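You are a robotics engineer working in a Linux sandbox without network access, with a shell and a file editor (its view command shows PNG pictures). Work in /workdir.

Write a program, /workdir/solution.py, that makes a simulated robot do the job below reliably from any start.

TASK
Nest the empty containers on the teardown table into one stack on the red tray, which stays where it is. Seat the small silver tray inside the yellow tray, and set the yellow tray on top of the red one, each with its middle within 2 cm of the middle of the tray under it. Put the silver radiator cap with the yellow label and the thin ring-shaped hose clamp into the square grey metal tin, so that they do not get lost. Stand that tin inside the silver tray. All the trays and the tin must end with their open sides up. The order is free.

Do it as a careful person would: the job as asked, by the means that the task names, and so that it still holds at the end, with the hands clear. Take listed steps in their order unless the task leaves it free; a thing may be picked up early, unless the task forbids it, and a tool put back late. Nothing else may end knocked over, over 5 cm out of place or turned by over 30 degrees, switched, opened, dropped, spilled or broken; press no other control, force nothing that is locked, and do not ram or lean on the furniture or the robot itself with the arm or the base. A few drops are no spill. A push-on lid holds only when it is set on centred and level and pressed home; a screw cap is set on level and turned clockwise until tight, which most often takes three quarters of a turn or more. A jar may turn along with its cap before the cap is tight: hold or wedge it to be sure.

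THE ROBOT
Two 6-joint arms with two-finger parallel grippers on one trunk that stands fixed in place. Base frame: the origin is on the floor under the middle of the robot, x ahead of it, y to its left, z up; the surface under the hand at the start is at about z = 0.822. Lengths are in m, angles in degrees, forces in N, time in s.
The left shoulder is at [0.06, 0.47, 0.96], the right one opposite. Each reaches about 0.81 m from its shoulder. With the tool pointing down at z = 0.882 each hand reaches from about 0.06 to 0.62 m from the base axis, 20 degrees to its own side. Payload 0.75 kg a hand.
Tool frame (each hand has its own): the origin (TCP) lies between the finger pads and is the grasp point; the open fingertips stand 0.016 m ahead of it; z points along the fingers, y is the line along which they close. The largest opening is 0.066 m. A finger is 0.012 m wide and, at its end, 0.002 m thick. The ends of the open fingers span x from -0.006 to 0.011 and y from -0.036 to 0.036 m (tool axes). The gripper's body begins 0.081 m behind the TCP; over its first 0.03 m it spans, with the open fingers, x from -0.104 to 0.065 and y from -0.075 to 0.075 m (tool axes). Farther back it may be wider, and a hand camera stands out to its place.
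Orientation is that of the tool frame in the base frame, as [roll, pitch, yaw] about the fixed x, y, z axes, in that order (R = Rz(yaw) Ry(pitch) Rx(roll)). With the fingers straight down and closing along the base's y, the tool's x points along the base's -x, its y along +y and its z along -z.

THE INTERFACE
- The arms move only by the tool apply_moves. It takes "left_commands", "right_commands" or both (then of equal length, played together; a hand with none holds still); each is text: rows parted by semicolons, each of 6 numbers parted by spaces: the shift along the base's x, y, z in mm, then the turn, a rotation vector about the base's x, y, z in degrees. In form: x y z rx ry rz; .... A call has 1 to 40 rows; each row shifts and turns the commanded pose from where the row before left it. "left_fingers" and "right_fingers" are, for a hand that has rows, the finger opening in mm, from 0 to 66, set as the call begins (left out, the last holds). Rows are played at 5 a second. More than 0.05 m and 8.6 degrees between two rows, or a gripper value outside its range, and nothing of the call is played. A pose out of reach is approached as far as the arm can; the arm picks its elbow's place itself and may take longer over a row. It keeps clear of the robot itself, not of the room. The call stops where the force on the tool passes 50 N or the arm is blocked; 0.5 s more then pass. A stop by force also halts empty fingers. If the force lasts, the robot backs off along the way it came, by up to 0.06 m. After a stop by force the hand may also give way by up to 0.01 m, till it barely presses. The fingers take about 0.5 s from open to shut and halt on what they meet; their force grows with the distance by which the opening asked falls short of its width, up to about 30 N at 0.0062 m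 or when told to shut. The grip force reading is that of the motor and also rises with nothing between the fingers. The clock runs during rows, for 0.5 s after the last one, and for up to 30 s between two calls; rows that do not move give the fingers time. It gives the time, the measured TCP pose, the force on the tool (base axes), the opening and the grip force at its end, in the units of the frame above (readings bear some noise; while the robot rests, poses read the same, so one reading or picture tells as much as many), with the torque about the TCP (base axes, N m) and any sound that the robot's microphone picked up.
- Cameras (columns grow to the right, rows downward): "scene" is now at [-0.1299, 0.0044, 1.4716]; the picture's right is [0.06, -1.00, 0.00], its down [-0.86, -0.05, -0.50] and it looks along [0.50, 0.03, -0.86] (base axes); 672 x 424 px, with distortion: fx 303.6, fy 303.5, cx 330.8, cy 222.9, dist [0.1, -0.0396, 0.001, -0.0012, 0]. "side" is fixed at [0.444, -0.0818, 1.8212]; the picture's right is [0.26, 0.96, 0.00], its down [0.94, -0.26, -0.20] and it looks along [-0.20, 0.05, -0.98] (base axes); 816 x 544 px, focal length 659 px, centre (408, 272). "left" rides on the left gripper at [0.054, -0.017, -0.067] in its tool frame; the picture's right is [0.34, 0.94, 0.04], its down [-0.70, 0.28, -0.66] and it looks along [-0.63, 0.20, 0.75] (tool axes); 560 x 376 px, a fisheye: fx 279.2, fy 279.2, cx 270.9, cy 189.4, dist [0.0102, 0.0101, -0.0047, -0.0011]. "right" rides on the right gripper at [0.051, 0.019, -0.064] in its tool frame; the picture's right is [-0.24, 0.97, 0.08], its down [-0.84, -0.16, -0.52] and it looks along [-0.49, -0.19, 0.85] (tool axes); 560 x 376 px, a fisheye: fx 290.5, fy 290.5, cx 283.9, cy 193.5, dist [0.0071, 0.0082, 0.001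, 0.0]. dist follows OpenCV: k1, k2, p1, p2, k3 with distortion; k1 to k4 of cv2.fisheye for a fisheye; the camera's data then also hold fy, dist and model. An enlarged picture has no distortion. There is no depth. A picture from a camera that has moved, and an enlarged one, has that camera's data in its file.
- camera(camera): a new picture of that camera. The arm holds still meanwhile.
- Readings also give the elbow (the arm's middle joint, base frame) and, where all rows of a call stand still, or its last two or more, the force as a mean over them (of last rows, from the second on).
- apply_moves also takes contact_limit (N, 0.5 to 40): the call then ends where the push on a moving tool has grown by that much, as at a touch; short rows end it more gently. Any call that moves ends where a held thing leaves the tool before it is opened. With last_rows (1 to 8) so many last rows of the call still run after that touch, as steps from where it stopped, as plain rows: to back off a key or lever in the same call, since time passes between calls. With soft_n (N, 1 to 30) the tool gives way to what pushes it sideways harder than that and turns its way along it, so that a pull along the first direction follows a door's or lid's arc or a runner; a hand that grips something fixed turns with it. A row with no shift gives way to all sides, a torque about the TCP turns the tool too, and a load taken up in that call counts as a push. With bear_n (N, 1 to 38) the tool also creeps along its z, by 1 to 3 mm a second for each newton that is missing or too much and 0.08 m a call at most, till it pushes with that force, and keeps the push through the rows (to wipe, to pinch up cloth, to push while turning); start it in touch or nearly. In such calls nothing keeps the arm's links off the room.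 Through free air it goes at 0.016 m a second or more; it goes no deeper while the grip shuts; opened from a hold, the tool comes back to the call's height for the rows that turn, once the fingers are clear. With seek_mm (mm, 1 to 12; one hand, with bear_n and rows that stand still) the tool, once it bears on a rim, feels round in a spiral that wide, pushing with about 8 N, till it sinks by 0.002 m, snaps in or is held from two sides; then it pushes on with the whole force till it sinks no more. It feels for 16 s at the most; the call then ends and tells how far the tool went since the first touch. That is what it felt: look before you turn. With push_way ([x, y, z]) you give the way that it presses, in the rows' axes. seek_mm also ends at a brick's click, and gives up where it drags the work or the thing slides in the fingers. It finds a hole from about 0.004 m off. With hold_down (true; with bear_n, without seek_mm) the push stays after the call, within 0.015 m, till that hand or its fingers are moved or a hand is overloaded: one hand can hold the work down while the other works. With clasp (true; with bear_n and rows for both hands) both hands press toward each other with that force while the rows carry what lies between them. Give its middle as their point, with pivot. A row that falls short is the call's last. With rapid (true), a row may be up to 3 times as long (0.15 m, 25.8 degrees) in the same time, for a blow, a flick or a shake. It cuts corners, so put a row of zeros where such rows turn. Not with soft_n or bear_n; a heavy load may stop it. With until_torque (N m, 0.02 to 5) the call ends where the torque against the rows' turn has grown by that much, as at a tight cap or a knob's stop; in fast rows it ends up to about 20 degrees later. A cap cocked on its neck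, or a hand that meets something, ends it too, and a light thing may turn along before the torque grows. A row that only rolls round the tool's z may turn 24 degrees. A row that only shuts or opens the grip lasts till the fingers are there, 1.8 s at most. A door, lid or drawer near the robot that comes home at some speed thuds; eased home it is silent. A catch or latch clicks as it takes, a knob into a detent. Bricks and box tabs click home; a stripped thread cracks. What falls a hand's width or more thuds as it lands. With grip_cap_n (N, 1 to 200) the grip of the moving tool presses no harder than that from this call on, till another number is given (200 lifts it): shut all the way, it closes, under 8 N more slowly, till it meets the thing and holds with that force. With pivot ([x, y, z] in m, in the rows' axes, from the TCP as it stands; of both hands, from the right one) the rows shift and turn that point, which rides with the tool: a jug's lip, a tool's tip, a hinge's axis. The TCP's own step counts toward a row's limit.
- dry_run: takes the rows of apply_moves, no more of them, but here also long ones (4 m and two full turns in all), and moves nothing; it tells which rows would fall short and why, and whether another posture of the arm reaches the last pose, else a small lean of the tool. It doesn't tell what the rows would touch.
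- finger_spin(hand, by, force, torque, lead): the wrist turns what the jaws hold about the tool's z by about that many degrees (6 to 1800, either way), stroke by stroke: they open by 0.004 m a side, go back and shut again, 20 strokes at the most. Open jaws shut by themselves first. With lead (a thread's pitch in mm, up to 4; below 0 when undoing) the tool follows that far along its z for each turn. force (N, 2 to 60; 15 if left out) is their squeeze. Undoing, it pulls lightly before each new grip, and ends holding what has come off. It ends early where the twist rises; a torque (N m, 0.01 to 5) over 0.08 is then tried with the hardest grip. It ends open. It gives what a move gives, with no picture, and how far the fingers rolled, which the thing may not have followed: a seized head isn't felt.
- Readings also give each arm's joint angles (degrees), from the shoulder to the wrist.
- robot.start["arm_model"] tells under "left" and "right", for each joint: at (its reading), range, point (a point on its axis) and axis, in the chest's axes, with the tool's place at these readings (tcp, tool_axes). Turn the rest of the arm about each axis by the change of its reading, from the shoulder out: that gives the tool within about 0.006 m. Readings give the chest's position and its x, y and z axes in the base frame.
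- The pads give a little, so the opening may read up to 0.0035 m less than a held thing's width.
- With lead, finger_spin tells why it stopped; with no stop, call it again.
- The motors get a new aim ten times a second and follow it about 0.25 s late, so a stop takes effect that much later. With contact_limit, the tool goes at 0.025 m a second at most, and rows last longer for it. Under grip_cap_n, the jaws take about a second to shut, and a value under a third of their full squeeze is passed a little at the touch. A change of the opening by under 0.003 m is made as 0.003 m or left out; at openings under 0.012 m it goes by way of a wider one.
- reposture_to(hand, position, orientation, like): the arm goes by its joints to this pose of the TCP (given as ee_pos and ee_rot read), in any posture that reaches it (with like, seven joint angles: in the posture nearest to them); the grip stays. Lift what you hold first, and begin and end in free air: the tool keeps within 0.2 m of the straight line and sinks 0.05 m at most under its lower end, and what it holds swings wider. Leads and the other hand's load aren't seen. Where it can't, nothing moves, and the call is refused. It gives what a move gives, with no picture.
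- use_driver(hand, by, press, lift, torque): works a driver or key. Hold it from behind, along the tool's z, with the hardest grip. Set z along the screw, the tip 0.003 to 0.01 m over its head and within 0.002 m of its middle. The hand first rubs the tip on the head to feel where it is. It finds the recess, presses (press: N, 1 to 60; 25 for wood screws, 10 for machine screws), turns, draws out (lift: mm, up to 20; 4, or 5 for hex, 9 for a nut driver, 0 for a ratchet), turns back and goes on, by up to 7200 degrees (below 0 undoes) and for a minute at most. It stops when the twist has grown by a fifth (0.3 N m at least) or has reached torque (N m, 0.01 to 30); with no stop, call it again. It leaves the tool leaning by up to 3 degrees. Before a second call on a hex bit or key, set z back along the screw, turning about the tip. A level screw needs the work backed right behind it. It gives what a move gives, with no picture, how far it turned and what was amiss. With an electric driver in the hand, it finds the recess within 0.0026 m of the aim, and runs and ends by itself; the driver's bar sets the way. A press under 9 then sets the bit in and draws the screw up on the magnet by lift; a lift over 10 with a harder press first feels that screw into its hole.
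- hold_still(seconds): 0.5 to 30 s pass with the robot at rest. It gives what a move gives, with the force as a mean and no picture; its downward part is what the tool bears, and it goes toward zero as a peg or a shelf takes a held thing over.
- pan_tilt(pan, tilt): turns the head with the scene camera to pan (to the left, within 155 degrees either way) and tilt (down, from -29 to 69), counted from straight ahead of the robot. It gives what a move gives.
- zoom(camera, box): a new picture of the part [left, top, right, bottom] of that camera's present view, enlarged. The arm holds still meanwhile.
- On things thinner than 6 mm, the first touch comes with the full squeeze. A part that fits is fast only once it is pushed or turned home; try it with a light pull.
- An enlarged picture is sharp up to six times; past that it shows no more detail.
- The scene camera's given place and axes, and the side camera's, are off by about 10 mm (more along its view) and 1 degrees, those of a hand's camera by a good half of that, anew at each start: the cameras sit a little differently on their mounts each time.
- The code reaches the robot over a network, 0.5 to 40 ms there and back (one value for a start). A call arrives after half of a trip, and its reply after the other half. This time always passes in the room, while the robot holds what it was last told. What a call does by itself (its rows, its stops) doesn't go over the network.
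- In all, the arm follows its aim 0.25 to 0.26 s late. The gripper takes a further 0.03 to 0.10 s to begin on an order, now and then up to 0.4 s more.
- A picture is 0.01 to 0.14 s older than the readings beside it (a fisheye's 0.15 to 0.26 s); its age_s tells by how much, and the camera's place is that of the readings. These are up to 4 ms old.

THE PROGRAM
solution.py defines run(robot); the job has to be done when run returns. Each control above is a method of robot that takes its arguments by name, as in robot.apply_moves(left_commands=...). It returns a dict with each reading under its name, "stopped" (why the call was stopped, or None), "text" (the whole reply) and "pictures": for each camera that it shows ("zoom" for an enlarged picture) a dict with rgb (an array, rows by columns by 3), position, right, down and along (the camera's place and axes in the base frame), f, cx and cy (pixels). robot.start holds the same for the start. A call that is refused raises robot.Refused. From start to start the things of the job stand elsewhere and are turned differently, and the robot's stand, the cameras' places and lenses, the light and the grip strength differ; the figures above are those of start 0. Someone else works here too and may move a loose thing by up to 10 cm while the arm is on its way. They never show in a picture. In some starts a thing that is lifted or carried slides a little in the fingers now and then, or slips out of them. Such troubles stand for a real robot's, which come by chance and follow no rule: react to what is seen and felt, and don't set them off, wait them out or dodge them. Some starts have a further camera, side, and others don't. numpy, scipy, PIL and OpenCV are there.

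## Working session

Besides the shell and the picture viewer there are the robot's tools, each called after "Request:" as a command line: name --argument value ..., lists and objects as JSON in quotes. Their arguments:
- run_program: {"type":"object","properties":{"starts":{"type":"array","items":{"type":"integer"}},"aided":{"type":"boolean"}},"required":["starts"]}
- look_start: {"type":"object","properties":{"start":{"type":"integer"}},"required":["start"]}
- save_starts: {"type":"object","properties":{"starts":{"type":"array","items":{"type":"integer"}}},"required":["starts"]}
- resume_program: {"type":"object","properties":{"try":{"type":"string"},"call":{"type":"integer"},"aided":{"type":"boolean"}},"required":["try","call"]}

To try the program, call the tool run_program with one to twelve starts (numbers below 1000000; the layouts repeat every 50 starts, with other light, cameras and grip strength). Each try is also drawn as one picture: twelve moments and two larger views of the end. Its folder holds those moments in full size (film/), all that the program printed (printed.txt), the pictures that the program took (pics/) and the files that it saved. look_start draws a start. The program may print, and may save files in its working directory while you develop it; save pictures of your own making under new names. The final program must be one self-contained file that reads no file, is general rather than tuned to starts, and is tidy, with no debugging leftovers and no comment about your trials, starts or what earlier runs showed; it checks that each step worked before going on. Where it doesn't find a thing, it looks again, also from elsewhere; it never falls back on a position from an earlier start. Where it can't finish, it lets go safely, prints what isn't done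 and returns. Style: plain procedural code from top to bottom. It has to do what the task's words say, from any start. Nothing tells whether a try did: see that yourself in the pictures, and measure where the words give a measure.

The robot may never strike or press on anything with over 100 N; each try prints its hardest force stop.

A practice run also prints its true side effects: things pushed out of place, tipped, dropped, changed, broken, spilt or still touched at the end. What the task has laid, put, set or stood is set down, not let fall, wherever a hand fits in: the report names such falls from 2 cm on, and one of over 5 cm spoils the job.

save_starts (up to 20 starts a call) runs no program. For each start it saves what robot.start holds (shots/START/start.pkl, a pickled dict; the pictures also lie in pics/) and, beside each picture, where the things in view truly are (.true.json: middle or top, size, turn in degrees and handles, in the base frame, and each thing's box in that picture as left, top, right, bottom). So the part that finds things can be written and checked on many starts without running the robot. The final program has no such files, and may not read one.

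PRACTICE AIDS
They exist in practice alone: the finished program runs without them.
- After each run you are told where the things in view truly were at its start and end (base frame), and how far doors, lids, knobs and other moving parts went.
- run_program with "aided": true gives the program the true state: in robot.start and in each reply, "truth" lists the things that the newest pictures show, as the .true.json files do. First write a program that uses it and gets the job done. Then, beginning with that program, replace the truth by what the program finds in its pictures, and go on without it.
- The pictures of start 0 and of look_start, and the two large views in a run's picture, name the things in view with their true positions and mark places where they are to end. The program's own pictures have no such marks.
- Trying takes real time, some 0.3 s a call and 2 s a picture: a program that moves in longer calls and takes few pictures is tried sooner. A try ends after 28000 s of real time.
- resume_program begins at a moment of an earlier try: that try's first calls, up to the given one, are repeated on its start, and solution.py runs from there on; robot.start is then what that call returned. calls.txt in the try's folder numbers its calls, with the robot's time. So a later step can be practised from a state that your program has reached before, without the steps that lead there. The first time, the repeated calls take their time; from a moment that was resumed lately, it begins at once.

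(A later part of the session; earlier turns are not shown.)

```bash
cd /workdir && cat src/f_plan.py src/d_arm.py
```

```text
# ---------------------------------------------------------------------------------------------
# Planning. A grip is the tool's pose in the thing's frame, and a goal is a pose for the thing.
# Both come as a stack of poses with a cost for each; the plan of least cost is taken.
# ---------------------------------------------------------------------------------------------

RELAY_COST, HIGHEST_COST = 2.5, 30
CLEARANCE, STAGE = 0.032, 0.04


def grip_width(name):
    """In millimetres: a part is gripped across its body, a container by a wall."""
    return (SHAPES[name].size[1] if name in PARTS else WALL) / MM


def taking_opening(name):
    return grip_width(name) + 14


def leaving_opening(name):
    return grip_width(name) + (4 if name in PARTS else 13)


def as_choices(pairs):
    poses, costs = zip(*pairs)
    return SimpleNamespace(poses=np.array(poses), costs=np.array(costs, float), crowding={})


def grips_for(name):
    """The fingers come from above, and may lean along the faces that they press on."""
    shape = SHAPES[name]
    if name in PARTS:
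        skews = (0,) if is_tipped(shape) else (0, -12, 12, -25, 25, -40, 40) if name == "cap" else (0, -22, 22, -45, 45)
        holds = [(0, 0, side + skew, (skew / 35) ** 2) for side, skew in product((0, 180), skews)]
    else:
        x, y = (shape.size[:2] - WALL) / 2
        holds = [(side * x, 0, heading, 0) for side, heading in product((1, -1), (90, 270))]
        holds += [(0, side * y, heading, 0) for side, heading in product((1, -1), (0, 180))]
    return as_choices([(level(x, y, shape.tips, heading * DEG) @ frame(turn=(0, (180 - lean) * DEG, 0)) @ frame(-FINGERTIP),
                        cost + (abs(lean) / 28) ** 3) for (x, y, heading, cost), lean in product(holds, range(-49, 50, 7))])


def goals_for(job, name, base):
    """Where the thing may end, with the thing under it at the pose base."""
    if name in PARTS:
        return as_choices([(base @ level(0, 0, 0.045, yaw * DEG), 0) for yaw in np.arange(0, 360, 22.5)])
    if name == "tin":
        return as_choices([(base @ level(0, 0, WALL, yaw * DEG), 0) for yaw in range(0, 360, 90)])
    if name == "silver tray":
        return as_choices([(base @ level(0, shift * MM, WALL, yaw * DEG), (shift / 9) ** 2)
                           for yaw, shift in product((0, 180), (0, -7, 7))])
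    # Trays of one size are set a little askew, so that all four walls bear the upper one.
    goals = as_choices([(base @ level(0, 0, SHAPES["red tray"].size[2], yaw * DEG), 4 * abs(np.sin(yaw * DEG)))
                        for yaw in range(0, 360, 10) if yaw % 180])
    for later in ("silver tray", "tin"):
        grips = grips_for(later)
        tools = raised(goals.poses, SHAPES[name].size[2] + 0.025)[:, None] @ grips.poses
        goals.costs += np.min([reach_cost(hand, tools) + grips.costs for hand in job.hands], (0, 2)).clip(0, 20)
    return goals


def reach_cost(hand, poses):
    values = strain(hand, poses)
    return np.where(values < 1, values ** 2, np.inf)


def crowding_cost(job, poses, points, radii=0.0):
    """The cost of having balls at these points, among the things at these poses and the clutter."""
    room = min((distance_to(*body_of(name, pose)[:2], points) - radii).min() for name, pose in poses.items())
    heights = points[:, 2] - radii - job.table
    if min(room, heights.min() + 3 * MM) < 0:
        return np.inf
    return 2 * max(1 - room / (7 * MM), 0) ** 2 + min(0.5 * (heights < map_values(job.clutter, points) - 5 * MM).sum(), 4)


def hand_crowding(job, poses, tool, opening):
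    balls = hand_balls(opening)
    return crowding_cost(job, poses, placed(tool, balls[:, :3]), balls[:, 3])


def carried(poses, height):
    return level(poses[..., 0, 3], poses[..., 1, 3], height, yaw_of(poses))


def carry_heights(job, name, start, goal):
    """Heights of the thing's foot along its way: it rises no sooner than it must to clear what comes."""
    way = straight(start, goal, max(4, 2 + int(miss_of(start, goal) / STAGE)))[:, :3, 3]
    radius = norm(SHAPES[name].size[:2]) / 2 + norm(way[1] - way[0]) + 0.02
    tops = np.full(len(way), start[2, 3] + 0.02 * np.sin(tilt_of(start)))
    for other, pose in job.poses.items():
        shape, way[:, 2] = SHAPES[other], pose[2, 3]
        near = (other != name) & (distance_to(pose, outer_block(shape), way) < radius)
        tops = np.maximum(tops, near * placed(pose, shape.edges[:, 0])[:, 2].max())
    return np.maximum.accumulate(tops) + CLEARANCE


def carry_way(start, goal, heights):
    return carried(straight(carried(start, 0), carried(goal, 0), len(heights)), heights)


def plan_move(job, name, start, goals, hands, grips, limit):
    """The cheapest hand, grip and goal that take the thing from the start, if they cost under the limit."""
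    heights = carry_heights(job, name, start, goals.poses[0])
    ends = [start, carried(start, heights[0]), goals.poses[:, None], carried(goals.poses, heights[-1])[:, None]]
    turning = 0.3 * (1 - np.cos(yaw_of(goals.poses) - yaw_of(start)))
    costs = np.array([sum(reach_cost(hand, end @ grips.poses) for end in ends) for hand in hands])
    costs += grips.costs + (goals.costs + turning)[:, None]
    others = {other: pose for other, pose in job.poses.items() if other != name}
    best = None
    for h, g, k in zip(*np.unravel_index(np.argsort(costs, axis=None), costs.shape)):
        hand, goal, grip, cost = hands[h], goals.poses[g], grips.poses[k], costs[h, g, k]
        if cost >= limit:
            break
        key = (goal @ grip).tobytes()
        if key not in goals.crowding:
            goals.crowding[key] = (hand_crowding(job, others, goal @ grip, leaving_opening(name))
                                   + crowding_cost(job, others, placed(raised(goal, 0.01), SHAPES[name].edges[:, 0])))
        cost += goals.crowding[key]
        if cost < limit:
            cost += reach_cost(hand, carry_way(start, goal, heights) @ grip).max()
        if cost < limit:
            best = SimpleNamespace(name=name, hand=hand, grip=grip, goal=goal, heights=heights, base=BASES[name], cost=cost)
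            limit = cost
    return best


def free_spots(job, name):
    """Poses on the bare table at which the thing has room all round, with a cost for little room."""
    cells, free = grid(MAP_X, MAP_Y), job.clutter == 0
    for other, pose in job.poses.items():
        if other != name:
            free &= distance_to(pose, outer_block(SHAPES[other]), cells + pose[2, 3] * UP).reshape(free.shape) > CELL
    random, (x, y) = np.random.default_rng(0), SHAPES[name].size[:2] / 2
    spots = level(*random.uniform((0.28, -0.45, job.table, -np.pi), (0.56, 0.4, job.table, np.pi), (60000, 4)).T)
    rooms = cv2.distanceTransform(np.uint8(free), cv2.DIST_L2, 5) * CELL
    for count, most in ((3, 60000), (7, 12000), (15, 2500)):
        spots = spots[:most]
        room = map_values(rooms, placed(spots, grid(np.linspace(-x, x, count), np.linspace(-y, y, count)))).min(1)
        spots, room = spots[room > 5 * MM], room[room > 5 * MM]
    return list(zip(spots, 4 * np.maximum(1 - room / 0.025, 0) ** 2))[:800]


def plan_transfer(job, name, start, hands, grips):
    """A move onto the thing's base or, where that is hard, to a spot from which it is easier; else None."""
    goals = goals_for(job, name, job.poses[BASES[name]])
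    goals.costs -= goals.costs.min()
    best = plan_move(job, name, start, goals, hands, grips, HIGHEST_COST)
    new_grips, relay_cost = grips_for(name), RELAY_COST * (1 + 4 * job.relays.count(name))
    others = {other: pose for other, pose in job.poses.items() if other != name}
    for spot, spot_cost in free_spots(job, name):
        limit = (best.cost if best else HIGHEST_COST) - relay_cost
        first = limit > spot_cost and plan_move(job, name, start, as_choices([(spot, spot_cost)]), hands, grips, limit)
        second = first and plan_move(job, name, spot, goals, job.hands, new_grips, limit - first.cost)
        if second:
            cost = first.cost + second.cost + hand_crowding(job, others, spot @ second.grip, taking_opening(name))
            if cost < limit:
                best = SimpleNamespace(**{**vars(first), "cost": cost + relay_cost, "base": None})
    return best


# ---------------------------------------------------------------------------------------------
# The arms. Joint angles are the arm's heading, the upper arm's rise, the elbow's bend and the
# wrist's roll, pitch and spin. A hand truly stands off its readings by its "error", a step that
# the cameras keep up to date.
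# ---------------------------------------------------------------------------------------------

UPPER_ARM, FOREARM, HAND_LENGTH = 0.30594, 0.3, 0.2
WIDEST_OPENING = 66
DOWNWARD = frame(turn=(0, np.pi, 0))
REST_POSES = {"left": level(0.28, 0.52, 1.1, 0) @ DOWNWARD, "right": level(0.26, -0.58, 1.1, 0) @ DOWNWARD}


class Trouble(Exception):
    """A step did not go as planned."""


class Sagging(Trouble):
    """The load has slid so far that it hangs from the fingertips."""


def heading_of(hand, points):
    return np.arctan2(points[..., 1] - hand.shoulder[1], points[..., 0] - hand.shoulder[0])


def joints_for(hand, poses):
    wrist = poses[..., :3, 3] - HAND_LENGTH * poses[..., :3, 2]
    heading, span = heading_of(hand, wrist), norm(wrist - hand.shoulder, axis=-1)
    rise = np.arcsin((wrist[..., 2] - hand.shoulder[2]) / span)
    bend = np.arccos(np.clip((span ** 2 - UPPER_ARM ** 2 - FOREARM ** 2) / (2 * UPPER_ARM * FOREARM), -1, 1))
    rise = rise + np.arctan2(FOREARM * np.sin(bend), UPPER_ARM + FOREARM * np.cos(bend))
    local = frame(turn=np.multiply.outer(rise - bend - np.pi / 2, [0, 1, 0])) @ level(0, 0, 0, -heading) @ poses
    roll, spin = np.arctan2(local[..., 1, 2], local[..., 0, 2]), np.arctan2(local[..., 2, 1], -local[..., 2, 0])
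    return np.stack([heading, rise, bend, roll, tilt_of(local), spin], -1)


def poses_for(hand, joints):
    heading, rise, bend, roll, pitch, spin = joints.T
    poses = level(*hand.shoulder, heading)
    for swing, length, twist in ((np.pi / 2 - rise, UPPER_ARM, 0), (bend, FOREARM, roll), (pitch, HAND_LENGTH, spin)):
        poses = poses @ frame(turn=np.outer(swing, [0, 1, 0])) @ level(0, 0, length, twist)
    return poses


def read_pose(readings, hand):
    turn = Rotation.from_euler("xyz", readings[hand.name + "_ee_rot"], degrees=True).as_rotvec()
    return frame(readings[hand.name + "_ee_pos"], turn)


def read_opening(readings, hand):
    return readings[hand.name + "_opening"] / MM


def error_at(hand, poses):
    """The hand's error at these poses: its turn swings round with the arm."""
    turn = level(0, 0, 0, heading_of(hand, poses[..., :3, 3]) - hand.error_heading)[..., :3, :3] @ hand.error[3:]
    return np.concatenate(np.broadcast_arrays(hand.error[:3], turn), -1)


def tool_pose(job, hand):
    reading = read_pose(job.readings, hand)
    return nudged(reading, error_at(hand, reading))


def load_pose(job, hand):
    return tool_pose(job, hand) @ inv(hand.grip)


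def joints_to_reach(hand, poses):
    return joints_for(hand, nudged(poses, -error_at(hand, poses)))


def strain(hand, poses):
    """How near these tool poses take the arm to its limits: 0 is at ease, 1 at a limit."""
    _, rise, bend, _, pitch, spin = np.moveaxis(joints_to_reach(hand, poses), -1, 0) / DEG
    return np.max([(20 - rise) / 10, (45 - bend) / 27, (bend - 130) / 20, (pitch - 105) / 18, (30 - pitch) / 15,
                   (abs(spin) - 100) / 65], 0).clip(0)


def within_reach(hand, pose):
    """The pose, with the hand leaning toward the shoulder no more than it has to."""
    axis = level(0, 0, 0, heading_of(hand, pose[:3, 3]))[:3, 1]
    poses = nudged(pose, np.outer(np.arange(0, 40, 0.25) * DEG, np.r_[0, 0, 0, -axis]))
    return poses[np.maximum(strain(hand, poses), 1).argmin()]


def play(job, hand, rows, opening=None):
    """Plays rows of steps and lets the hand come to rest."""
    rows = np.r_[np.reshape(rows, (-1, 6)), np.zeros((2, 6))] / [MM, MM, MM, DEG, DEG, DEG]
    fingers = {} if opening is None else {hand.name + "_fingers": round(min(float(opening), WIDEST_OPENING), 1)}
    for part in np.array_split(rows, len(rows) // 40 + 1):
        text = "; ".join(" ".join(f"{value:.3f}" for value in row) for row in part)
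        try:
            job.readings.update(job.robot.apply_moves(**{hand.name + "_commands": text}, **fingers))
        except job.robot.Refused as refusal:
            raise Trouble(f"a move of the {hand.name} arm was refused: {refusal}") from refusal
        if job.readings["stopped"]:
            hand.ways = np.zeros(6)
            raise Trouble(job.readings["stopped"])


def move(job, hand, poses, opening=None, pace=1.0):
    """Takes the tool smoothly through the poses, leading each joint by what its friction holds back."""
    start = read_pose(job.readings, hand)
    corners = np.array([joints_for(hand, start), *(joints_to_reach(hand, within_reach(hand, p)) for p in poses)])
    path = np.concatenate([np.linspace(first, second, 12) for first, second in zip(corners, corners[1:])])
    tools = poses_for(hand, path)
    steps = np.array([step_between(first, second) for first, second in zip(tools, tools[1:])])
    progress = np.r_[0, np.cumsum(np.maximum(norm(steps[:, :3], axis=1) / 0.02, norm(steps[:, 3:], axis=1) / (5 * DEG)))]
    moments = progress[-1] * (1 - np.cos(np.linspace(0, np.pi, int(1.6 * progress[-1] / pace) + 4))) / 2
    path = np.transpose([np.interp(moments, progress, joint) for joint in path.T])
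    aims, anchor = [], path[0]
    for joints, tool in zip(path, poses_for(hand, path)):
        moving = abs(joints - anchor) > 0.06 * DEG
        hand.ways, anchor = np.where(moving, np.sign(joints - anchor), hand.ways), np.where(moving, joints, anchor)
        arm_of_weight = norm((tool[:3, 3] - 0.7 * HAND_LENGTH * tool[:3, 2] - hand.shoulder)[:2])
        aims.append(joints + hand.ways * np.array([0.17, 2.25 * arm_of_weight, 0.25, 0.17, 0.23, 0.17]) * DEG)
    aims = poses_for(hand, np.array(aims))
    strangeness = min(1, norm(corners[-1] - corners[0]) / (60 * DEG))
    hand.doubt = (1 - strangeness) * hand.doubt + strangeness * spread(8, 8, 1.5, 2) * (1 + min(len(job.setbacks), 2))
    play(job, hand, [step_between(first, second) for first, second in zip(aims, aims[1:])], opening)


def move_straight(job, hand, pose, pace=0.5):
    move(job, hand, straight(tool_pose(job, hand), pose)[1:], pace=pace)


def overhead(job, pose):
    """The tool pose, raised to where the fingers clear all that stands on the table."""
    return raised(pose, max(job.table + 0.175 - pose[2, 3], 0))
```

```bash
cd /workdir && cat src/h_run.py src/e_world.py; cat trace.py; cat build.sh
```

```text
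# ---------------------------------------------------------------------------------------------
# The job. job.in_tin holds the parts that were let go in the tin, and whether that was checked.
# A container in job.fallen has slipped from the fingers: wherever it lies, it is set down anew.
# ---------------------------------------------------------------------------------------------

def search_from_hands(job, name):
    """Looks for the thing from above with the hands' cameras, at its last place first."""
    spots = [np.array([0.42, y, job.table]) for y in (-0.1, 0.1, -0.3, 0.3, -0.5)]
    if name in job.poses:
        spots.insert(0, np.r_[job.poses.pop(name)[:2, 3], job.table])
    for spot in spots:
        hand = job.hands[int(spot[1] < 0)]
        move(job, hand, [level(*(spot + 0.19 * UP), heading_of(hand, spot)) @ DOWNWARD], WIDEST_OPENING)
        view, bodies = look(job, hand), screens(job, name)
        fit = best_of([fit for shape in WAYS[name] for fit in search(view, shape, spot, 0.15, bodies, MOSTLY)])
        if fit.match > FOUND:
            note_place(job, name, fit)
            settle(job, name, view)
        rest(job, hand)
        if name in job.poses:
            return


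def look_around(job):
    """Finds all things anew, each before those that it may hide. A part in doubt must not lie outside the tin."""
    for name in ("tin", "silver tray", "yellow tray", "red tray", "clamp", "cap"):
        if name not in job.in_tin:
            if name not in job.lost and not locate(job, name):
                search_from_hands(job, name)
        elif not job.in_tin[name]:
            job.in_tin[name] = True
            if locate(job, name):
                del job.in_tin[name]
        if is_in_tin(job, name):
            job.in_tin[name] = True
            del job.poses[name]
    job.lost = [name for name in SHAPES if name not in (*job.poses, *job.in_tin)]


def is_done(job, name):
    if name in PARTS or name in job.lost or BASES[name] in job.lost:
        return name in job.in_tin
    seat = inv(job.poses[BASES[name]]) @ job.poses[name]
    height = SHAPES["red tray"].size[2] if name == "yellow tray" else WALL
    return (norm(seat[:2, 3]) < (0.03 if name == "tin" else 0.017) and abs(seat[2, 3] - height) < 8 * MM
            and tilt_of(seat) < 4 * DEG and name not in job.fallen)


def next_plan(job):
    """A plan for the first thing that is still to be moved and can be, shunning grips that have failed."""
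    for name, base in BASES.items():
        if is_done(job, name) or name in job.lost or base in job.lost or len(job.failed_grips[name]) > 5:
            continue
        if tilt_of(job.poses[base]) > 10 * DEG:
            continue
        grips = grips_for(name)
        grips.costs += [hand_crowding(job, job.poses, tool, taking_opening(name)) for tool in job.poses[name] @ grips.poses]
        for failed in job.failed_grips[name]:
            grips.costs += np.exp(-np.square((grips.poses - failed) * [1, 1, 1, 20]).sum((1, 2)))
        plan = plan_transfer(job, name, job.poses[name], job.hands, grips)
        if plan:
            return plan
    return None


def get_ready(job):
    """Clears the view, surveys the table and takes the hands' first errors from their pictures of the start."""
    for hand in job.hands:
        rest(job, hand)
    aim_head(job, 0, 50)
    survey(job)
    resting, job.readings = job.readings, job.robot.start
    for hand in job.hands:
        sight_containers(job, hand, make_view(job.readings["pictures"][hand.name]))
    job.readings = resting
    if len(job.poses) < len(SHAPES):
        look_around(job)


def run(robot):
    job = SimpleNamespace(robot=robot, readings=dict(robot.start), table=TABLE_GUESS, levelling=np.eye(4), first_views=[],
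                          poses={}, in_tin={}, lost=[], fallen=set(), relays=[], setbacks=[],
                          failed_grips={name: [] for name in BASES},
                          hands=[make_hand(robot.start, name) for name in ("left", "right")])
    try:
        get_ready(job)
        for _ in range(20):
            plan = next_plan(job)
            if not plan:
                break
            transfer(job, plan)
            look_around(job)
    except (Trouble, robot.Refused) as trouble:
        print(trouble)
    job.lost = [name for name in SHAPES if name not in (*job.poses, *job.in_tin)]
    undone = [f"the {name} is not in its place at the {BASES[name]}" for name in BASES if not is_done(job, name)]
    print("Not done: " + "; ".join(undone) if undone else "Done.")

# ---------------------------------------------------------------------------------------------
# The table as the scene camera shows it. job.poses holds the things whose place is known, and
# job.clutter how high other things may stand on each cell of a map (below zero off the table).
# ---------------------------------------------------------------------------------------------

CELL = 2 * MM
MAP_X, MAP_Y = np.arange(0.15, 0.9, CELL), np.arange(-0.7, 0.7, CELL)
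TABLE_GUESS = 0.822
WIDE, CLOSE = 2.6, 5.5


def aim_head(job, pan, tilt):
    job.robot.pan_tilt(pan=pan, tilt=tilt)
    job.scene = make_view(job.robot.camera(camera="scene")["pictures"]["scene"])


def zoom_on(job, point, factor):
    half = job.scene.size / (2 * factor)
    middle = np.clip(project(job.scene, placed(inv(job.levelling), point[None]))[0], half, job.scene.size - half)
    box = [int(value) for value in (*(middle - half), *(middle + half))]
    view = make_view(job.robot.zoom(camera="scene", box=box)["pictures"]["zoom"])
    view.pose = job.levelling @ view.pose
    return view


def overview(job):
    """Three views that cover the table, always of the same parts of the scene camera's picture."""
    views = [zoom_on(job, point, WIDE) for point in placed(job.levelling, grid([0.47], [0.3, -0.35, 0]) + TABLE_GUESS * UP)]
    for view, first in zip(views, job.first_views):
        same = abs(cv2.GaussianBlur(view.image - first.image, (0, 0), 2)).max(2) < 12
        view.stillness = cv2.distanceTransform(np.uint8(same), cv2.DIST_L2, 3).clip(0, 1000)
    return views


def body_of(name, pose, margin=0.0):
    return pose @ SHAPES[name].core, SHAPES[name].blocks, margin


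def screens(job, name):
    """The bodies that may hide this thing from a camera."""
    bodies = [body_of(other, pose) for other, pose in job.poses.items() if other != name]
    for hand in job.hands:
        bodies.append((tool_pose(job, hand), hand_blocks(read_opening(job.readings, hand)), 0))
        if hand.load not in (None, name):
            bodies.append(body_of(hand.load, load_pose(job, hand), MM))
    return bodies


def is_in_tin(job, name):
    if name not in PARTS or name not in job.poses or "tin" not in job.poses:
        return False
    middle = placed(job.poses[name], SHAPES[name].size[None] * UP / 2)
    return distance_to(job.poses["tin"], outer_block(SHAPES["tin"]), middle)[0] < WALL


def settle(job, name, view):
    """Makes the pose level and exact in height where a metal thing stands flat on a known face."""
    pose, faces = job.poses[name], [job.table]
    for other, under in job.poses.items():
        size = SHAPES[other].size
        if (abs((inv(under) @ pose)[:2, 3]) < size[:2] / 2).all():
            if SHAPES[name].size[0] < 0.9 * size[0]:
                faces.append(under[2, 3] + WALL)
            elif other == BASES.get(name):
                faces.append(under[2, 3] + size[2])
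    nearest = min(faces, key=lambda height: abs(height - pose[2, 3]))
    flat = tilt_of(pose) < 6 * DEG and abs(nearest - pose[2, 3]) < 0.025
    if flat and SHAPES[name].metal and not is_in_tin(job, name):
        face, height = max(height for height in faces if height < nearest + 1.5 * WALL), SHAPES[name].size[2]
        eye = view.pose[:3, 3]
        ray = pose[:3, 3] + height * pose[:3, 2] - eye
        job.poses[name] = level(*(eye + ray * (face + height - eye[2]) / ray[2] - height * UP), yaw_of(pose))


def note_place(job, name, fit):
    """A part is handled as it lies, while a container keeps its upright shape."""
    SHAPES[name] = fit.shape if name in PARTS else WAYS[name][0]
    job.poses[name] = fit.pose @ fit.shape.core @ inv(SHAPES[name].core)


def close_fit(job, name, shape, guess, share):
    """A close view of the thing near the guessed pose, and the best fit in it; the guess is favoured."""
    bodies = screens(job, name)
    view = zoom_on(job, guess[:3, 3] + shape.size[2] / 2 * UP, CLOSE if shape.metal else 0.85 * CLOSE)
    near = best_of([vetted(view, track(view, shape, guess, doubt, bodies), share)
                    for doubt in (spread(3, 3, 1, 2), spread(12, 12, 5, 5))])
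    other = best_of([fit for way in WAYS[name] for fit in search(view, way, guess[:3, 3], 0.02, bodies, share)])
    fuller = other.match * len(other.points) > near.match * len(near.points)
    return view, other if other.match > near.match and (fuller or near.match <= FOUND) else near


def best_sighting(sightings):
    """The best of these pairs of a view and a fit."""
    return max(sightings, key=lambda pair: pair[1].match, default=(None, best_of([])))


def search_table(job, name, views):
    """Looks for the thing upright on the table, then in any way and on other things; checks each guess up close."""
    bodies, checked = screens(job, name), []
    for shapes, rises in ((WAYS[name][:1], [0]), (WAYS[name], [0, 0.04, 0.08])):
        guesses = [fit for view, shape, rise in product(views, shapes, rises)
                   for fit in search(view, shape, np.array([0.45, 0, job.table + rise]), 0.7, bodies, MOSTLY)]
        for _ in range(5):
            guess = best_of(guesses)
            if not guess.match:
                break
            checked.append(close_fit(job, name, guess.shape, guess.pose, MOSTLY))
            if checked[-1][1].match > SURE:
                return checked[-1]
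            guesses = [other for other in guesses if miss_of(other.pose, guess.pose) > 0.03]
    return best_sighting(checked)


def locate(job, name):
    """Tells whether the scene camera finds the thing: first where it should be, and in doubt anywhere."""
    sightings = [close_fit(job, name, SHAPES[name], job.poses[name], PARTLY)] if name in job.poses else []
    if best_sighting(sightings)[1].match <= FOUND or name in job.setbacks:
        sightings.append(search_table(job, name, overview(job)))
    view, fit = best_sighting(sightings)
    if fit.match > FOUND:
        note_place(job, name, fit)
        settle(job, name, view)
    return fit.match > FOUND


def morph(image, operation, radius):
    return cv2.morphologyEx(image, operation, cv2.getStructuringElement(cv2.MORPH_ELLIPSE, (2 * radius + 1,) * 2))


def map_clutter(job, views):
    """Maps what is neither bare table nor a known thing, and how high it can be at the most."""
    cells = (grid(MAP_X, MAP_Y) + job.table * UP).reshape(len(MAP_X), len(MAP_Y), 3)
    top = np.zeros(cells.shape, np.float32)
    for view in views:
        pixels = project(view, cells)
        top = np.where(in_picture(view, pixels)[..., None], sample(view.image, pixels), top)
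    bodies = [(pose, outer_block(SHAPES[name]), 4 * MM) for name, pose in job.poses.items()]
    known = hidden(views[0], cells.reshape(-1, 3), bodies).reshape(cells.shape[:2])
    known = morph(np.uint8(known), cv2.MORPH_DILATE, 3) > 0
    tone = np.log(morph(top, cv2.MORPH_CLOSE, 3) + 10)
    tone -= np.median(tone[(morph(np.uint8(known), cv2.MORPH_DILATE, 20) > 0) & ~known], 0)
    light = tone.mean(2)
    odd = (morph(light, cv2.MORPH_GRADIENT, 1) > 0.15) | (norm(tone - light[..., None], axis=2) > 0.16)
    odd = (odd | (light > 0.45) | (light < -0.6)) & ~known
    regions = cv2.connectedComponents(np.uint8((morph(np.uint8(odd), cv2.MORPH_CLOSE, 7) == 0) | known))[1]
    covered = morph(np.uint8(~np.isin(regions, regions[known])), cv2.MORPH_OPEN, 2) > 0
    ahead = abs(MAP_Y) < 0.35
    front_edge = np.polyval(np.polyfit(MAP_Y[ahead], MAP_X[covered.argmin(0)][ahead], 1), MAP_Y)
    gaps = np.min([distance_to(pose, blocks, cells.reshape(-1, 3)) for pose, blocks, _ in bodies], 0)
    beside_clutter = morph(np.uint8(covered & (cells[..., 0] > front_edge + 0.03)), cv2.MORPH_DILATE, 20) > 0
    covered |= known & beside_clutter & (gaps.reshape(known.shape) > 0.015)
    job.clutter = np.zeros(known.shape)
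    eye, column = views[0].pose[:3, 3], covered
    for height in np.arange(0, 0.14, 0.01):
        column = column & map_values(covered, eye + (cells - eye) / (1 - height / (eye[2] - job.table)))
        job.clutter += 0.01 * column
    job.clutter[cells[..., 0] < front_edge + 0.01] = -1


def map_values(values, points):
    rows = np.clip((points[..., 0] - MAP_X[0]) / CELL + 0.5, 0, len(MAP_X) - 1).astype(int)
    columns = np.clip((points[..., 1] - MAP_Y[0]) / CELL + 0.5, 0, len(MAP_Y) - 1).astype(int)
    return values[rows, columns]


def survey(job):
    """Finds the things, and takes the table's plane and the things' exact sizes from their feet."""
    views = job.first_views = overview(job)
    for name in SHAPES:
        fit = search_table(job, name, views)[1]
        if fit.match > FOUND:
            note_place(job, name, fit)
    if len(job.poses) < 3:
        raise Trouble("the things are not in view")
    feet = np.array([pose[:3, 3] for pose in job.poses.values()])
    middle = feet.mean(0)
    x_slope, y_slope = np.linalg.lstsq(np.r_[(feet - middle)[:, :2], 0.15 * np.eye(2)],
                                       np.r_[(feet - middle)[:, 2], 0, 0], rcond=None)[0]
    job.table = middle[2]
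    job.levelling = frame(middle, (-y_slope, x_slope, 0)) @ frame(-middle)
    for view in views:
        view.pose = job.levelling @ view.pose
    eye = views[0].pose[:3, 3]
    for name, foot in zip(job.poses, placed(job.levelling, feet)):
        scale = (job.table - eye[2]) / (foot[2] - eye[2])
        job.poses[name] = level(*(eye + scale * (foot - eye)), yaw_of(job.poses[name]))
        for shape in WAYS[name]:
            for lengths in (shape.size, shape.blocks, shape.edges[:, :2], shape.core[:3, 3]):
                lengths *= scale
    map_clutter(job, views)

# ===== practice tracing (not part of the final program) =====
import pickle as _pk, time as _tm, traceback as _tb
np.set_printoptions(precision=1,suppress=True,linewidth=220,floatmode='fixed')
_U=np.r_[[1/MM]*3,[1/DEG]*3]; _D=SimpleNamespace(rec=[],views={},fits=[],T={},n=0,tag='',job=None,last=None)
_NM={'parts tray':'red tray','sorting tray':'yellow tray','bolt tray':'silver tray','screw tin':'tin','radiator cap':'cap','hose clamp':'clamp'}
_print=print; _out=[]
def print(*a):
    t=' '.join(map(str,a)); _out.append(t)
    if not t.startswith((' ','PLAN')): _print(t)
class _Rec:
    def __init__(s,r): s.r=r; s.start=r.start; s.Refused=r.Refused
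    def __getattr__(s,k):
        def f(**a):
            _D.n+=1
            try: o=getattr(s.r,k)(**a)
            except s.Refused as e: _D.rec.append((k,a,str(e))); print('    REFUSED',k,e); raise
            _D.rec.append((k,a,{**o,'pictures':{c:{**p,'rgb':None} for c,p in o.get('pictures',{}).items()}}))
            for t in o.get('truth',[]) or []:
                if t['name'] in _NM: _D.T[_NM[t['name']]]=t
            if k=='apply_moves':
                x=o['text'].split('head pan')[-1].split('\n',1)[1:]
                if x and x[0].strip() or o['stopped']: print('    TEXT',_D.n,o['stopped'],x)
            return o
        return f
def _wrap(name,after=None,before=None):
    g=globals(); f=g[name]
    def w(*a,**k):
        c=before(*a,**k) if before else None
        r=f(*a,**k)
        if after: after(r,c,*a,**k)
        return r
    g[name]=w
def _mv(r,c,p): r.n=_D.n
_wrap('make_view',_mv)
def _tr(r,c,view,shape,expected,doubt,bodies=(),kind='track'):
    nm=next((n for n in SHAPES if any(s is shape for s in WAYS[n])),'other'); ee=visible_edges(view,shape,r.pose,bodies); ne=len(ee)
    _D.last='m%.2f n%d'%(r.match,ne); _D.fits.append(dict(kind=kind,n=view.n,cam=view.pose.copy(),name=nm,pose=r.pose,expected=expected,match=r.match,doubt=doubt,info=r.information,px=drawn_edges(view,ee,r.pose)[:2] if ne else None,bodies=[(p,np.float32(b),m) for p,b,m in bodies]))
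_wrap('track',_tr)
_tp=lambda job,hand,*a,**k: tool_pose(job,hand)
_wrap('sight',lambda r,c,job,hand,view,name,lm,*a: print('    #%d %s'%(view.n,'scene' if name==hand.load else 'sight'),name[:6].ljust(6),_D.last,'ok' if r.match>lm else 'NO',step_between(c,tool_pose(job,hand))*_U,'err',hand.error*_U),_tp)
_wrap('measure_grip',lambda r,c,job,hand,view: print('    #%d grip       '%view.n,'m%.2f n%d'%(r.match,len(r.points)),step_between(c,load_pose(job,hand))*_U,'open %.1f'%read_opening(job.readings,hand)),lambda job,hand,view: load_pose(job,hand))
_wrap('measure_grip',lambda r,c,job,hand,view: r.shape and _tr(r,None,view,r.shape,r.pose,None,screens(job,hand.load),'close'))
_wrap('move',lambda r,c,job,hand,poses,*a,**k: print('   #%d move'%_D.n,hand.name,(poses[-1]-c)[:3,3]/MM,'miss',step_between(poses[-1],tool_pose(job,hand))*_U,'strain %.2f'%strain(hand,np.array(poses)).max()),_tp)
_wrap('touch_down',lambda r,c,job,hand,aim: print('   #%d touch'%_D.n,'from #%d'%c[0],'moved',step_between(c[1],tool_pose(job,hand))*_U,'above aim %.1f'%((load_pose(job,hand)[2,3]-aim)/MM)),lambda job,hand,aim:(_D.n,tool_pose(job,hand)))
def _pl(p,c,job,name,*a,**k):
    if not p: print('no plan for',name); return
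    print('PLAN',name,p.hand.name,'->',p.base,'lean %.0f cost %.1f carry %.0f-%.0f'%(180-tilt_of(p.grip)/DEG,p.cost,*(p.heights[[0,-1]]-job.table)/MM),'grip',p.grip[:3,3]/MM,'goal',p.goal[:3,3]/MM,'yaw %.0f'%(yaw_of(p.goal)/DEG),'%.0fs'%(_tm.process_time()-c))
_wrap('plan_transfer',_pl,lambda *a,**k:_tm.process_time())
def _way(name,sh): return next((i for i,s in enumerate(WAYS[name]) if s is sh),-1)
def _cf(r,c,job,name,shape,guess,share):
    v,f=r
    if f.shape: _tr(f,None,v,f.shape,guess,None,screens(job,name),'close')
    print('  #%d fit'%_D.n,name.ljust(11),'m%.2f w%d'%(f.match,_way(name,f.shape)),f.pose[:3,3]/MM,'yaw %.1f tilt %.1f'%(yaw_of(f.pose)/DEG,tilt_of(f.pose)/DEG),'from guess',step_between(guess,f.pose)*_U)
_wrap('close_fit',_cf)
_wrap('settle',lambda r,c,job,name,view: print('    unsettled',name) if job.poses[name] is c and SHAPES[name].metal else None,lambda job,name,view: job.poses[name])
def _bo(r,c,fits): _D.best=r
_wrap('best_of',_bo)
def _lk(r,c,job,hand,*a): _D.views[r.n]=dict(cam=r.pose.copy(),poses=dict(job.poses),table=job.table,tool=tool_pose(job,hand),opening=read_opening(job.readings,hand)); _D.view=r
_wrap('look',_lk)
def _zo(r,c,job,*a): _D.views[r.n]=dict(cam=r.pose.copy(),poses=dict(job.poses),table=job.table)
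_wrap('zoom_on',_zo)
def _lt(r,c,job,hand,name):
    f=_D.best; print('    #%d in tin'%_D.n,name,'m%.2f w%d'%(f.match,_way(name,f.shape)),r)
    if f.shape: _tr(f,None,_D.view,f.shape,f.pose,None,screens(job,name),'close')
_wrap('lies_in_tin',_lt)
def _ll(r,c,job,hand,base=None):
    if base:
        e=step_between(job.poses[base],load_pose(job,hand)); x=''
        if base in _D.T and hand.load in _D.T:
            a,b=_D.T[hand.load],_D.T[base]; x=('TRUE',(np.array(a['centre'])-b['centre']-UP*(a['size'][2]-b['size'][2])/2)/MM,'tilt',a['tilt'])
        print('    load',hand.load[:3],'over base',e[:3]/MM,'tilt %.1f'%(tilt_of(load_pose(job,hand))/DEG),*x)
_wrap('look_at_load',_ll)
_run=run
def run(robot):
    t=_tm.process_time()
    try: _run(_Rec(robot))
    except KeyboardInterrupt: pass
    except Exception: print('CRASH',_tb.format_exc())
    print('calls',_D.n,'pictures',sum(k in('camera','zoom') for k,_,_ in _D.rec),'cpu %.0f'%(_tm.process_time()-t))
    open('trace.txt','w').write('\n'.join(_out)+'\n')
    if type(robot).__name__!='Replay': _pk.dump(dict(start=robot.start,rec=_D.rec,fits=_D.fits,views=_D.views),open('log.pkl','wb'))
cd /workdir; cat src/*.py > solution.py; [ "$1" = final ] || cat trace.py >> solution.py; [ -n "$1" -a -f "$1" ] && cat $1 >> solution.py; python3 -c "import solution" && wc -l solution.py
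```

```bash
cd /workdir && cat src/a_geometry.py src/b_shapes.py; cat dev.py tr.sh st.py; ls; ls tries 2>/dev/null | tail -30
```

```text
"""Puts the cap and the clamp into the tin and nests the trays and the tin on the red tray.

Things are found by fitting edge models to the pictures. Each one is moved by a planned grip and
steered by the cameras. After every move the robot looks again, and does next whatever is not yet
as it should be.
"""
from contextlib import suppress
from functools import cache
from itertools import product
from types import SimpleNamespace

import cv2
import numpy as np
from scipy.spatial.transform import Rotation

MM = 0.001
DEG = np.pi / 180
inv = np.linalg.inv
norm = np.linalg.norm


# ---------------------------------------------------------------------------------------------
# Poses are 4 x 4 matrices; most helpers also take stacks of them. A step is a shift and a
# rotation vector in base axes, and a doubt is the covariance of a step.
# ---------------------------------------------------------------------------------------------

def frame(position=(0, 0, 0), turn=(0, 0, 0)):
    """The pose with this position and rotation vector."""
    position, turn = np.broadcast_arrays(np.asarray(position, float), np.asarray(turn, float))
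    stack = position.shape[:-1]
    pose = np.tile(np.eye(4), stack + (1, 1))
    pose[..., :3, :3] = Rotation.from_rotvec(turn.reshape(-1, 3).copy()).as_matrix().reshape(stack + (3, 3))
    pose[..., :3, 3] = position
    return pose


def level(x, y, z, yaw):
    """An upright pose."""
    x, y, z, yaw = np.broadcast_arrays(x, y, z, yaw)
    return frame(np.stack([x, y, z], -1), np.stack([0 * yaw, 0 * yaw, yaw], -1))


def placed(pose, points):
    return points @ np.swapaxes(pose[..., :3, :3], -1, -2) + pose[..., None, :3, 3]


def raised(pose, height):
    return level(0, 0, height, 0) @ pose


def yaw_of(pose):
    return np.arctan2(pose[..., 1, 0], pose[..., 0, 0])


def tilt_of(pose):
    return np.arccos(np.clip(pose[..., 2, 2], -1, 1))


def miss_of(pose, wanted):
    return norm((pose - wanted)[:3, 3])


def nudged(pose, step):
    """The pose shifted by step[:3] and turned about its own origin by step[3:]."""
    step = np.asarray(step, float)
    result = frame(turn=step[..., 3:]) @ pose
    result[..., :3, 3] = pose[..., :3, 3] + step[..., :3]
    return result


def step_between(first, second):
    """The step that nudges the first pose into the second."""
    turn = Rotation.from_matrix(second[:3, :3] @ first[:3, :3].T).as_rotvec()
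    return np.r_[second[:3, 3] - first[:3, 3], turn]


def straight(first, second, count=9):
    """Poses along the straight way from the first pose to the second."""
    return nudged(first, np.linspace(0, 1, count)[:, None] * step_between(first, second))


def spread(across, up, tilt, yaw):
    """A doubt, from standard deviations in millimetres and degrees."""
    return np.diag(np.square([across * MM, across * MM, up * MM, tilt * DEG, tilt * DEG, yaw * DEG]))


def lever(first, second):
    """Turns a small step of the first pose into that of a second pose which is fixed to it."""
    result = np.eye(6)
    result[:3, 3:] = np.cross(second[:3, 3] - first[:3, 3], np.eye(3))
    return result


# ---------------------------------------------------------------------------------------------
# Shapes. A thing's origin is the middle of its foot. Its "blocks" (lowest and highest corner, in
# the frame "core") fill its body. Its "edges" are short pieces, each of six vectors: the middle,
# half of the run, the normals of the two faces that meet there, a way across the edge, and the
# mix of red, green and blue that grows along that way (all zero where any change counts). It
# looks the same again after a turn by its "period", and the fingertips take it at the height
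# "tips". Shapes are drawn up in millimetres.
# ---------------------------------------------------------------------------------------------

UP = np.array([0.0, 0.0, 1.0])
ANY = np.zeros(3)
BRIGHT = np.ones(3) / 3
RED = np.array([0.5, -0.5, 0.0])
YELLOW = np.array([0.0, 0.6, -0.6])
WALL = 4 * MM


def edge(start, end, faces, way, mix, piece=9):
    count = max(1, round(norm(end - start) / piece))
    half = (end - start) / (2 * count)
    return [[(start + (2 * i + 1) * half) * MM, half * MM, *faces, way, mix] for i in range(count)]


def rectangle(half_x, half_y, z):
    return np.array([[half_x, half_y, z], [-half_x, half_y, z], [-half_x, -half_y, z], [half_x, -half_y, z]])


def circle(radius, z):
    angle = np.arange(24) * 15 * DEG
    return np.stack([radius * np.cos(angle), radius * np.sin(angle), np.full(24, z)], 1)


def sides(loop):
    """Start, end and outward normal of each side of an anticlockwise loop."""
    return [(a, b, np.cross(b - a, UP) / norm(b - a)) for a, b in zip(loop, np.roll(loop, -1, 0))]


def brink(loop, flat, mix):
    """Edges between a flat face and its walls; they count only where they are in silhouette."""
    return [e for a, b, out in sides(loop) for e in edge(a, b, (flat, out), -flat - out, mix)]


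def uprights(loop, height, mix, piece=9):
    walls = sides(loop)
    return [e for (a, _, out), (_, _, before) in zip(walls, walls[-1:] + walls)
            for e in edge(a, a + height * UP, (out, before), -out - before, mix, piece)]


def border(loop, mix, piece=9):
    """Edges round a patch that has more of the mix; they show from anywhere above."""
    return [e for a, b, out in sides(loop) for e in edge(a, b, (UP, -UP), -out, mix, piece)]


def make_shape(edges, blocks=(), size=(0, 0, 0), period=360, tips=0, metal=True):
    return SimpleNamespace(edges=np.array(edges), blocks=np.reshape(blocks, (-1, 2, 3)) * MM, core=np.eye(4),
                           size=np.array(size) * MM, period=period * DEG, tips=tips * MM, metal=metal)


def container(length, width, height, tips, colour=ANY):
    """An open box: a coloured one shows by its outline, a metal one mainly by its shining rim."""
    x, y, wall = length / 2, width / 2, WALL / MM
    rounding, bevel = 0.25, 0.85
    foot = rectangle(x - rounding, y - rounding, rounding)
    if colour.any():
        edges = brink(rectangle(x - rounding, y - rounding, height - rounding), UP, colour)
    else:
        edges = border(rectangle(x - bevel, y - bevel, height - rounding), BRIGHT)
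        edges += border(rectangle(x - wall + bevel, y - wall + bevel, height - rounding), -BRIGHT)
    edges += brink(foot, -UP, colour) + uprights(foot, height - 2 * rounding, colour)
    blocks = [[-x, -y, 0, x, y, wall],
              [-x, -y, 0, wall - x, y, height], [x - wall, -y, 0, x, y, height],
              [-x, -y, 0, x, wall - y, height], [-x, y - wall, 0, x, y, height]]
    return make_shape(edges, blocks, (length, width, height), 90 if length == width else 180, tips, not colour.any())


def radiator_cap():
    """A disc with a label and two ears, standing on its plug."""
    edges = border(circle(19.9, 24.1), ANY) + border(rectangle(13, 6, 25.5), 2 * YELLOW, 4)
    edges += border(circle(21.3, 12.6), ANY) + uprights(circle(21.8, 13.5), 8, ANY, 3)
    edges += border(circle(13, 0), ANY) + uprights(circle(13, 1), 10, ANY, 3)
    edges += [e for e in border(rectangle(31.4, 7.4, 21.3), ANY, 4.5) if abs(e[0][0]) > 24 * MM]
    blocks = [[-32, -8, 17, 32, 8, 21], [-19, -10, 13, 19, 10, 24], [-10, -19, 13, 10, 19, 24],
              [-15, -15, 13, 15, 15, 24], [-10, -10, 0, 10, 10, 13]]
    return make_shape(edges, blocks, (66, 45, 26), 180, 11)


def hose_clamp():
    """A ring with a shining rim; its screw lies toward +x."""
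    edges = border(circle(19.9, 12), BRIGHT) + border(circle(18.4, 12), -BRIGHT) + brink(circle(19.9, 0), -UP, ANY)
    edges += [e for e in border(rectangle(3, 12, 8.5) + [23.5, 2.5, 0], BRIGHT, 3) if e[0][0] > 21 * MM]
    return make_shape(edges, [20, -10, 2, 26, 14, 9], (40, 40, 12), 360, 3)


def ways_to_lie(shape, *ways):
    """The upright shape, and one for each other way: angles about x, y and z, and the fingertips' height."""
    shapes = [shape]
    for *angles, tips in ways:
        core = frame(turn=Rotation.from_euler("XYZ", angles, degrees=True).as_rotvec())
        edges = shape.edges.copy()
        edges[:, :5] = edges[:, :5] @ core[:3, :3].T
        core[:3, 3] = *(-core[:2, 2] * shape.size[2] / 2), -edges[:, 0, 2].min()
        edges[:, 0] += core[:3, 3]
        shapes.append(SimpleNamespace(edges=edges, blocks=shape.blocks.copy(), core=core, period=2 * np.pi, tips=tips * MM,
                                      size=np.r_[shape.size[:2], edges[:, 0, 2].max()], metal=shape.metal))
    return shapes


WAYS = {
    "red tray": ways_to_lie(container(200, 140, 40, 11, RED)),
    "yellow tray": ways_to_lie(container(200, 140, 40, 11, YELLOW), (17, 0, 0, 0), (0, 13, 0, 0)),
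    "silver tray": ways_to_lie(container(130, 100, 28, 10), (23, 0, 0, 0), (0, 19, 0, 0)),
    "tin": ways_to_lie(container(80, 80, 70, 46), (24, 0, 0, 0), (62, 0, 0, 0), (90, 0, 0, 0)),
    "cap": ways_to_lie(radiator_cap(), (180, 0, 0, 4), (56, 0, -28, 4), (56, 0, 0, 4), (56, 0, 28, 4)),
    "clamp": ways_to_lie(hose_clamp()),
}
SHAPES = {name: shapes[0] for name, shapes in WAYS.items()}
PARTS = ("cap", "clamp")
BASES = {"cap": "tin", "clamp": "tin", "yellow tray": "red tray", "silver tray": "yellow tray", "tin": "silver tray"}
FINGERTIP = np.array([4.4, 0, 16]) * MM


def is_tipped(shape):
    return abs(shape.core[2, 2]) < 0.99


def outer_block(shape):
    return shape.size * [[[-0.5, -0.5, 0], [0.5, 0.5, 1]]]


def distance_to(pose, blocks, points):
    """How far each point is from the nearest block; inside one, it is below zero."""
    local = placed(inv(pose), points)[:, None]
    gaps = np.maximum(blocks[:, 0] - local, local - blocks[:, 1])
    return (norm(np.maximum(gaps, 0), axis=-1) + np.minimum(gaps.max(-1), 0)).min(1)


def finger_section(opening, back):
    """Corners of the +y finger this far back from its tip, in the tool frame."""
    front, rear = 9.4 + 0.203 * back, -0.6 - 0.351 * back
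    inner, outer = opening / 2 + 0.13 + 0.093 * back, opening / 2 + 1.72 + 0.423 * min(back, 55)
    if back > 50:
        front = 31
    return np.array([[x, y, 16 - back] for x, y in ((front, inner), (front, outer), (rear, outer), (rear, inner))])


def hand_blocks(opening):
    """Blocks that fill the gripper's body and its fingers, at an opening in millimetres."""
    blocks = [[[-104, -75, -250], [65, 75, -81]]]
    for back in range(0, 96, 8):
        corners = np.r_[finger_section(opening, back), finger_section(opening, back + 8)]
        blocks += [[side.min(0), side.max(0)] for side in (corners, corners * [1, -1, 1])]
    return np.array(blocks) * MM


@cache
def hand_balls(opening):
    """Middles and radii of balls that cover the fingers, the hand's camera and the body's underside."""
    balls = [[52, y, -66, 20] for y in (-18, 18)]
    balls += [[x, y, -91, 14] for x, y in product(range(-96, 64, 17), range(-68, 69, 17))]
    for back, mirror in product(range(0, 96, 6), (1, -1)):
        corners = finger_section(opening, back) * [1, mirror, 1]
        balls += [[*point, 0] for point in (*corners, corners[1:3].mean(0))]
    return np.array(balls) * MM


def finger_shape(opening):
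    """The outline of both fingers' ends."""
    edges = []
    for mirror in (1, -1):
        tip, root = (finger_section(opening, back) * [1, mirror, 1] for back in (0, 40))
        faces = mirror * np.cross(root - tip, np.roll(root, -1, 0) - root)
        faces /= norm(faces, axis=1, keepdims=True)
        for k in range(4):
            edges += edge(tip[k], root[k], (faces[k - 1], faces[k]), -faces[k - 1] - faces[k], -BRIGHT, 4.3)
            edges += edge(tip[k], tip[(k + 1) % 4], (UP, faces[k]), -UP - faces[k], -BRIGHT, 2)
    return make_shape(edges)

import glob,pickle,sys,time
for f in sorted(glob.glob('/workdir/src/*.py')): exec(compile(open(f).read(),f,'exec'))
from mont import mont
np.set_printoptions(precision=1,suppress=True,linewidth=200,floatmode='fixed')
NM={'parts tray':'red tray','sorting tray':'yellow tray','bolt tray':'silver tray','screw tin':'tin','radiator cap':'cap','hose clamp':'clamp'}
MN={v:k for k,v in NM.items()}
def tpose(t):
    P=level(t['centre'][0],t['centre'][1],t['foot_top_z'][0],t['yaw']*DEG)
    if t['tilt']: P[2,3]=t['centre'][2]-t['size'][2]/2
    return P@frame([-0.004,0,0]) if t['name']=='hose clamp' else P
def draw(view,shape,pose,bodies=(),col=(0,255,0),im=None):
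    if im is None: im=np.uint8(view.image[...,::-1]).copy()
    e=visible_edges(view,shape,pose,bodies)
    if len(e):
        m,r,n=drawn_edges(view,e,pose)
        for a,b in zip(m-0.5*r,m+0.5*r): cv2.line(im,tuple((a*16).astype(int)),tuple((b*16).astype(int)),col,1,cv2.LINE_AA,4)
    return im
def spose(S,h):
    P=frame(S[h+'_ee_pos']); P[:3,:3]=Rotation.from_euler('xyz',S[h+'_ee_rot'],degrees=True).as_matrix(); return P
U=np.r_[[1/MM]*3,[1/DEG]*3]
import json,os
def picfiles(run):
    calls=[int(l.split()[0]) for l in open(f'/workdir/runs/{run}/calls.txt') if l.split()[3] in('camera','zoom')]
    fs=sorted([f for f in glob.glob(f'/workdir/runs/{run}/pics/*.png') if '/000_' not in f],key=lambda f:int(os.path.basename(f).split('_')[0]))
    return dict(zip(calls[-len(fs):] if len(fs)<len(calls) else calls,fs))
def pic(run,n):
    f=picfiles(run)[n]; p=json.load(open(f[:-3]+'json')); p['rgb']=cv2.imread(f)[...,::-1].copy(); return p
def show(items,cols=3,scale=0.8,out='v/a.png'):
    ims=[];labs=[]
    for run,ns in items:
        F=pickle.load(open(f'runs/{run}/log.pkl','rb'))['fits'] if os.path.exists(f'runs/{run}/log.pkl') else []
        for n in ns:
            im=pic(run,n)['rgb'][...,::-1].copy()
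            for f in F:
                if f['n']==n and f['px'] is not None and (f['kind']=='close' or not any(g['n']==n and g['kind']=='close' for g in F)):
                    m,r=f['px']
                    for a,b in zip(m-0.4*r,m+0.4*r): cv2.line(im,tuple((a*16).astype(int)),tuple((b*16).astype(int)),(0,255,0) if f['match']>0.5 else (255,0,255),1,cv2.LINE_AA,4)
            ims.append(im); labs.append(f'{run} #{n}')
    mont(ims,out,cols,scale,labs)
# usage: tr.sh run from_pattern lines
grep -A$3 -m1 "$2" runs/$1/trace.txt | sed 's/ err .*//; s/  */ /g' | cut -c1-150
import sys,glob,re,numpy as np
for f in sorted(glob.glob(f'runs/{sys.argv[1]}*/trace.txt')):
    out=[]
    for l in open(f):
        if l.startswith('PLAN'): out.append('\n   '+l[5:8]+' '+re.search(r'(left|right)',l)[1][0]+re.search(r'lean (\d+)',l)[1]+':')
        m=re.search(r'over base \[(.*?)\] tilt (\S+) TRUE \[(.*?)\] tilt (\d+)',l)
        if m:
            e,t=np.array(m[1].split(),float),np.array(m[3].split(),float); out.append('z%.0f(%.0f %.0f %.0f)'%(t[2],*(e-t)))
        m=re.search(r'#(\d+) touch from #(\d+).*above aim (\S+)',l)
        if m: out.append('T%d/%s'%(int(m[1])-int(m[2]),m[3]))
    s=' '.join(out); s='\n'.join(x for x in s.split('\n') if not x.strip().startswith(('cap','cla')))
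    print(f[5:-10],s)
a.txt
an_mv.py
an_mv2.py
b.txt
build.sh
dev.py
ed.py
errs.pkl
exp_base.py
exp_mv.py
geo.py
inj_cap.py
inj_hold.py
inj_parts.py
inj_sag.py
inj_survey.py
jobs
mont.py
pics
runs
shots
solution.py
src
src_old
src_v1
src_v2
src_v3
src_v4
st.py
start0
summ.py
t1.py
t10.py
t11.py
t12.py
t13.py
t14.py
t15.py
t16.py
t17.py
t18.py
t2.py
t20.py
t21.py
t22.py
t23.py
t24.py
t25.py
t26.py
t27.pkl
t27.py
t28.pkl
t28.py
t29.py
t3.py
t30.py
t31.py
t32.py
t4.py
t5.py
t6.py
t7.py
t8.py
t8b.py
t9.pkl
t9.py
tr.sh
trace.py
v
```

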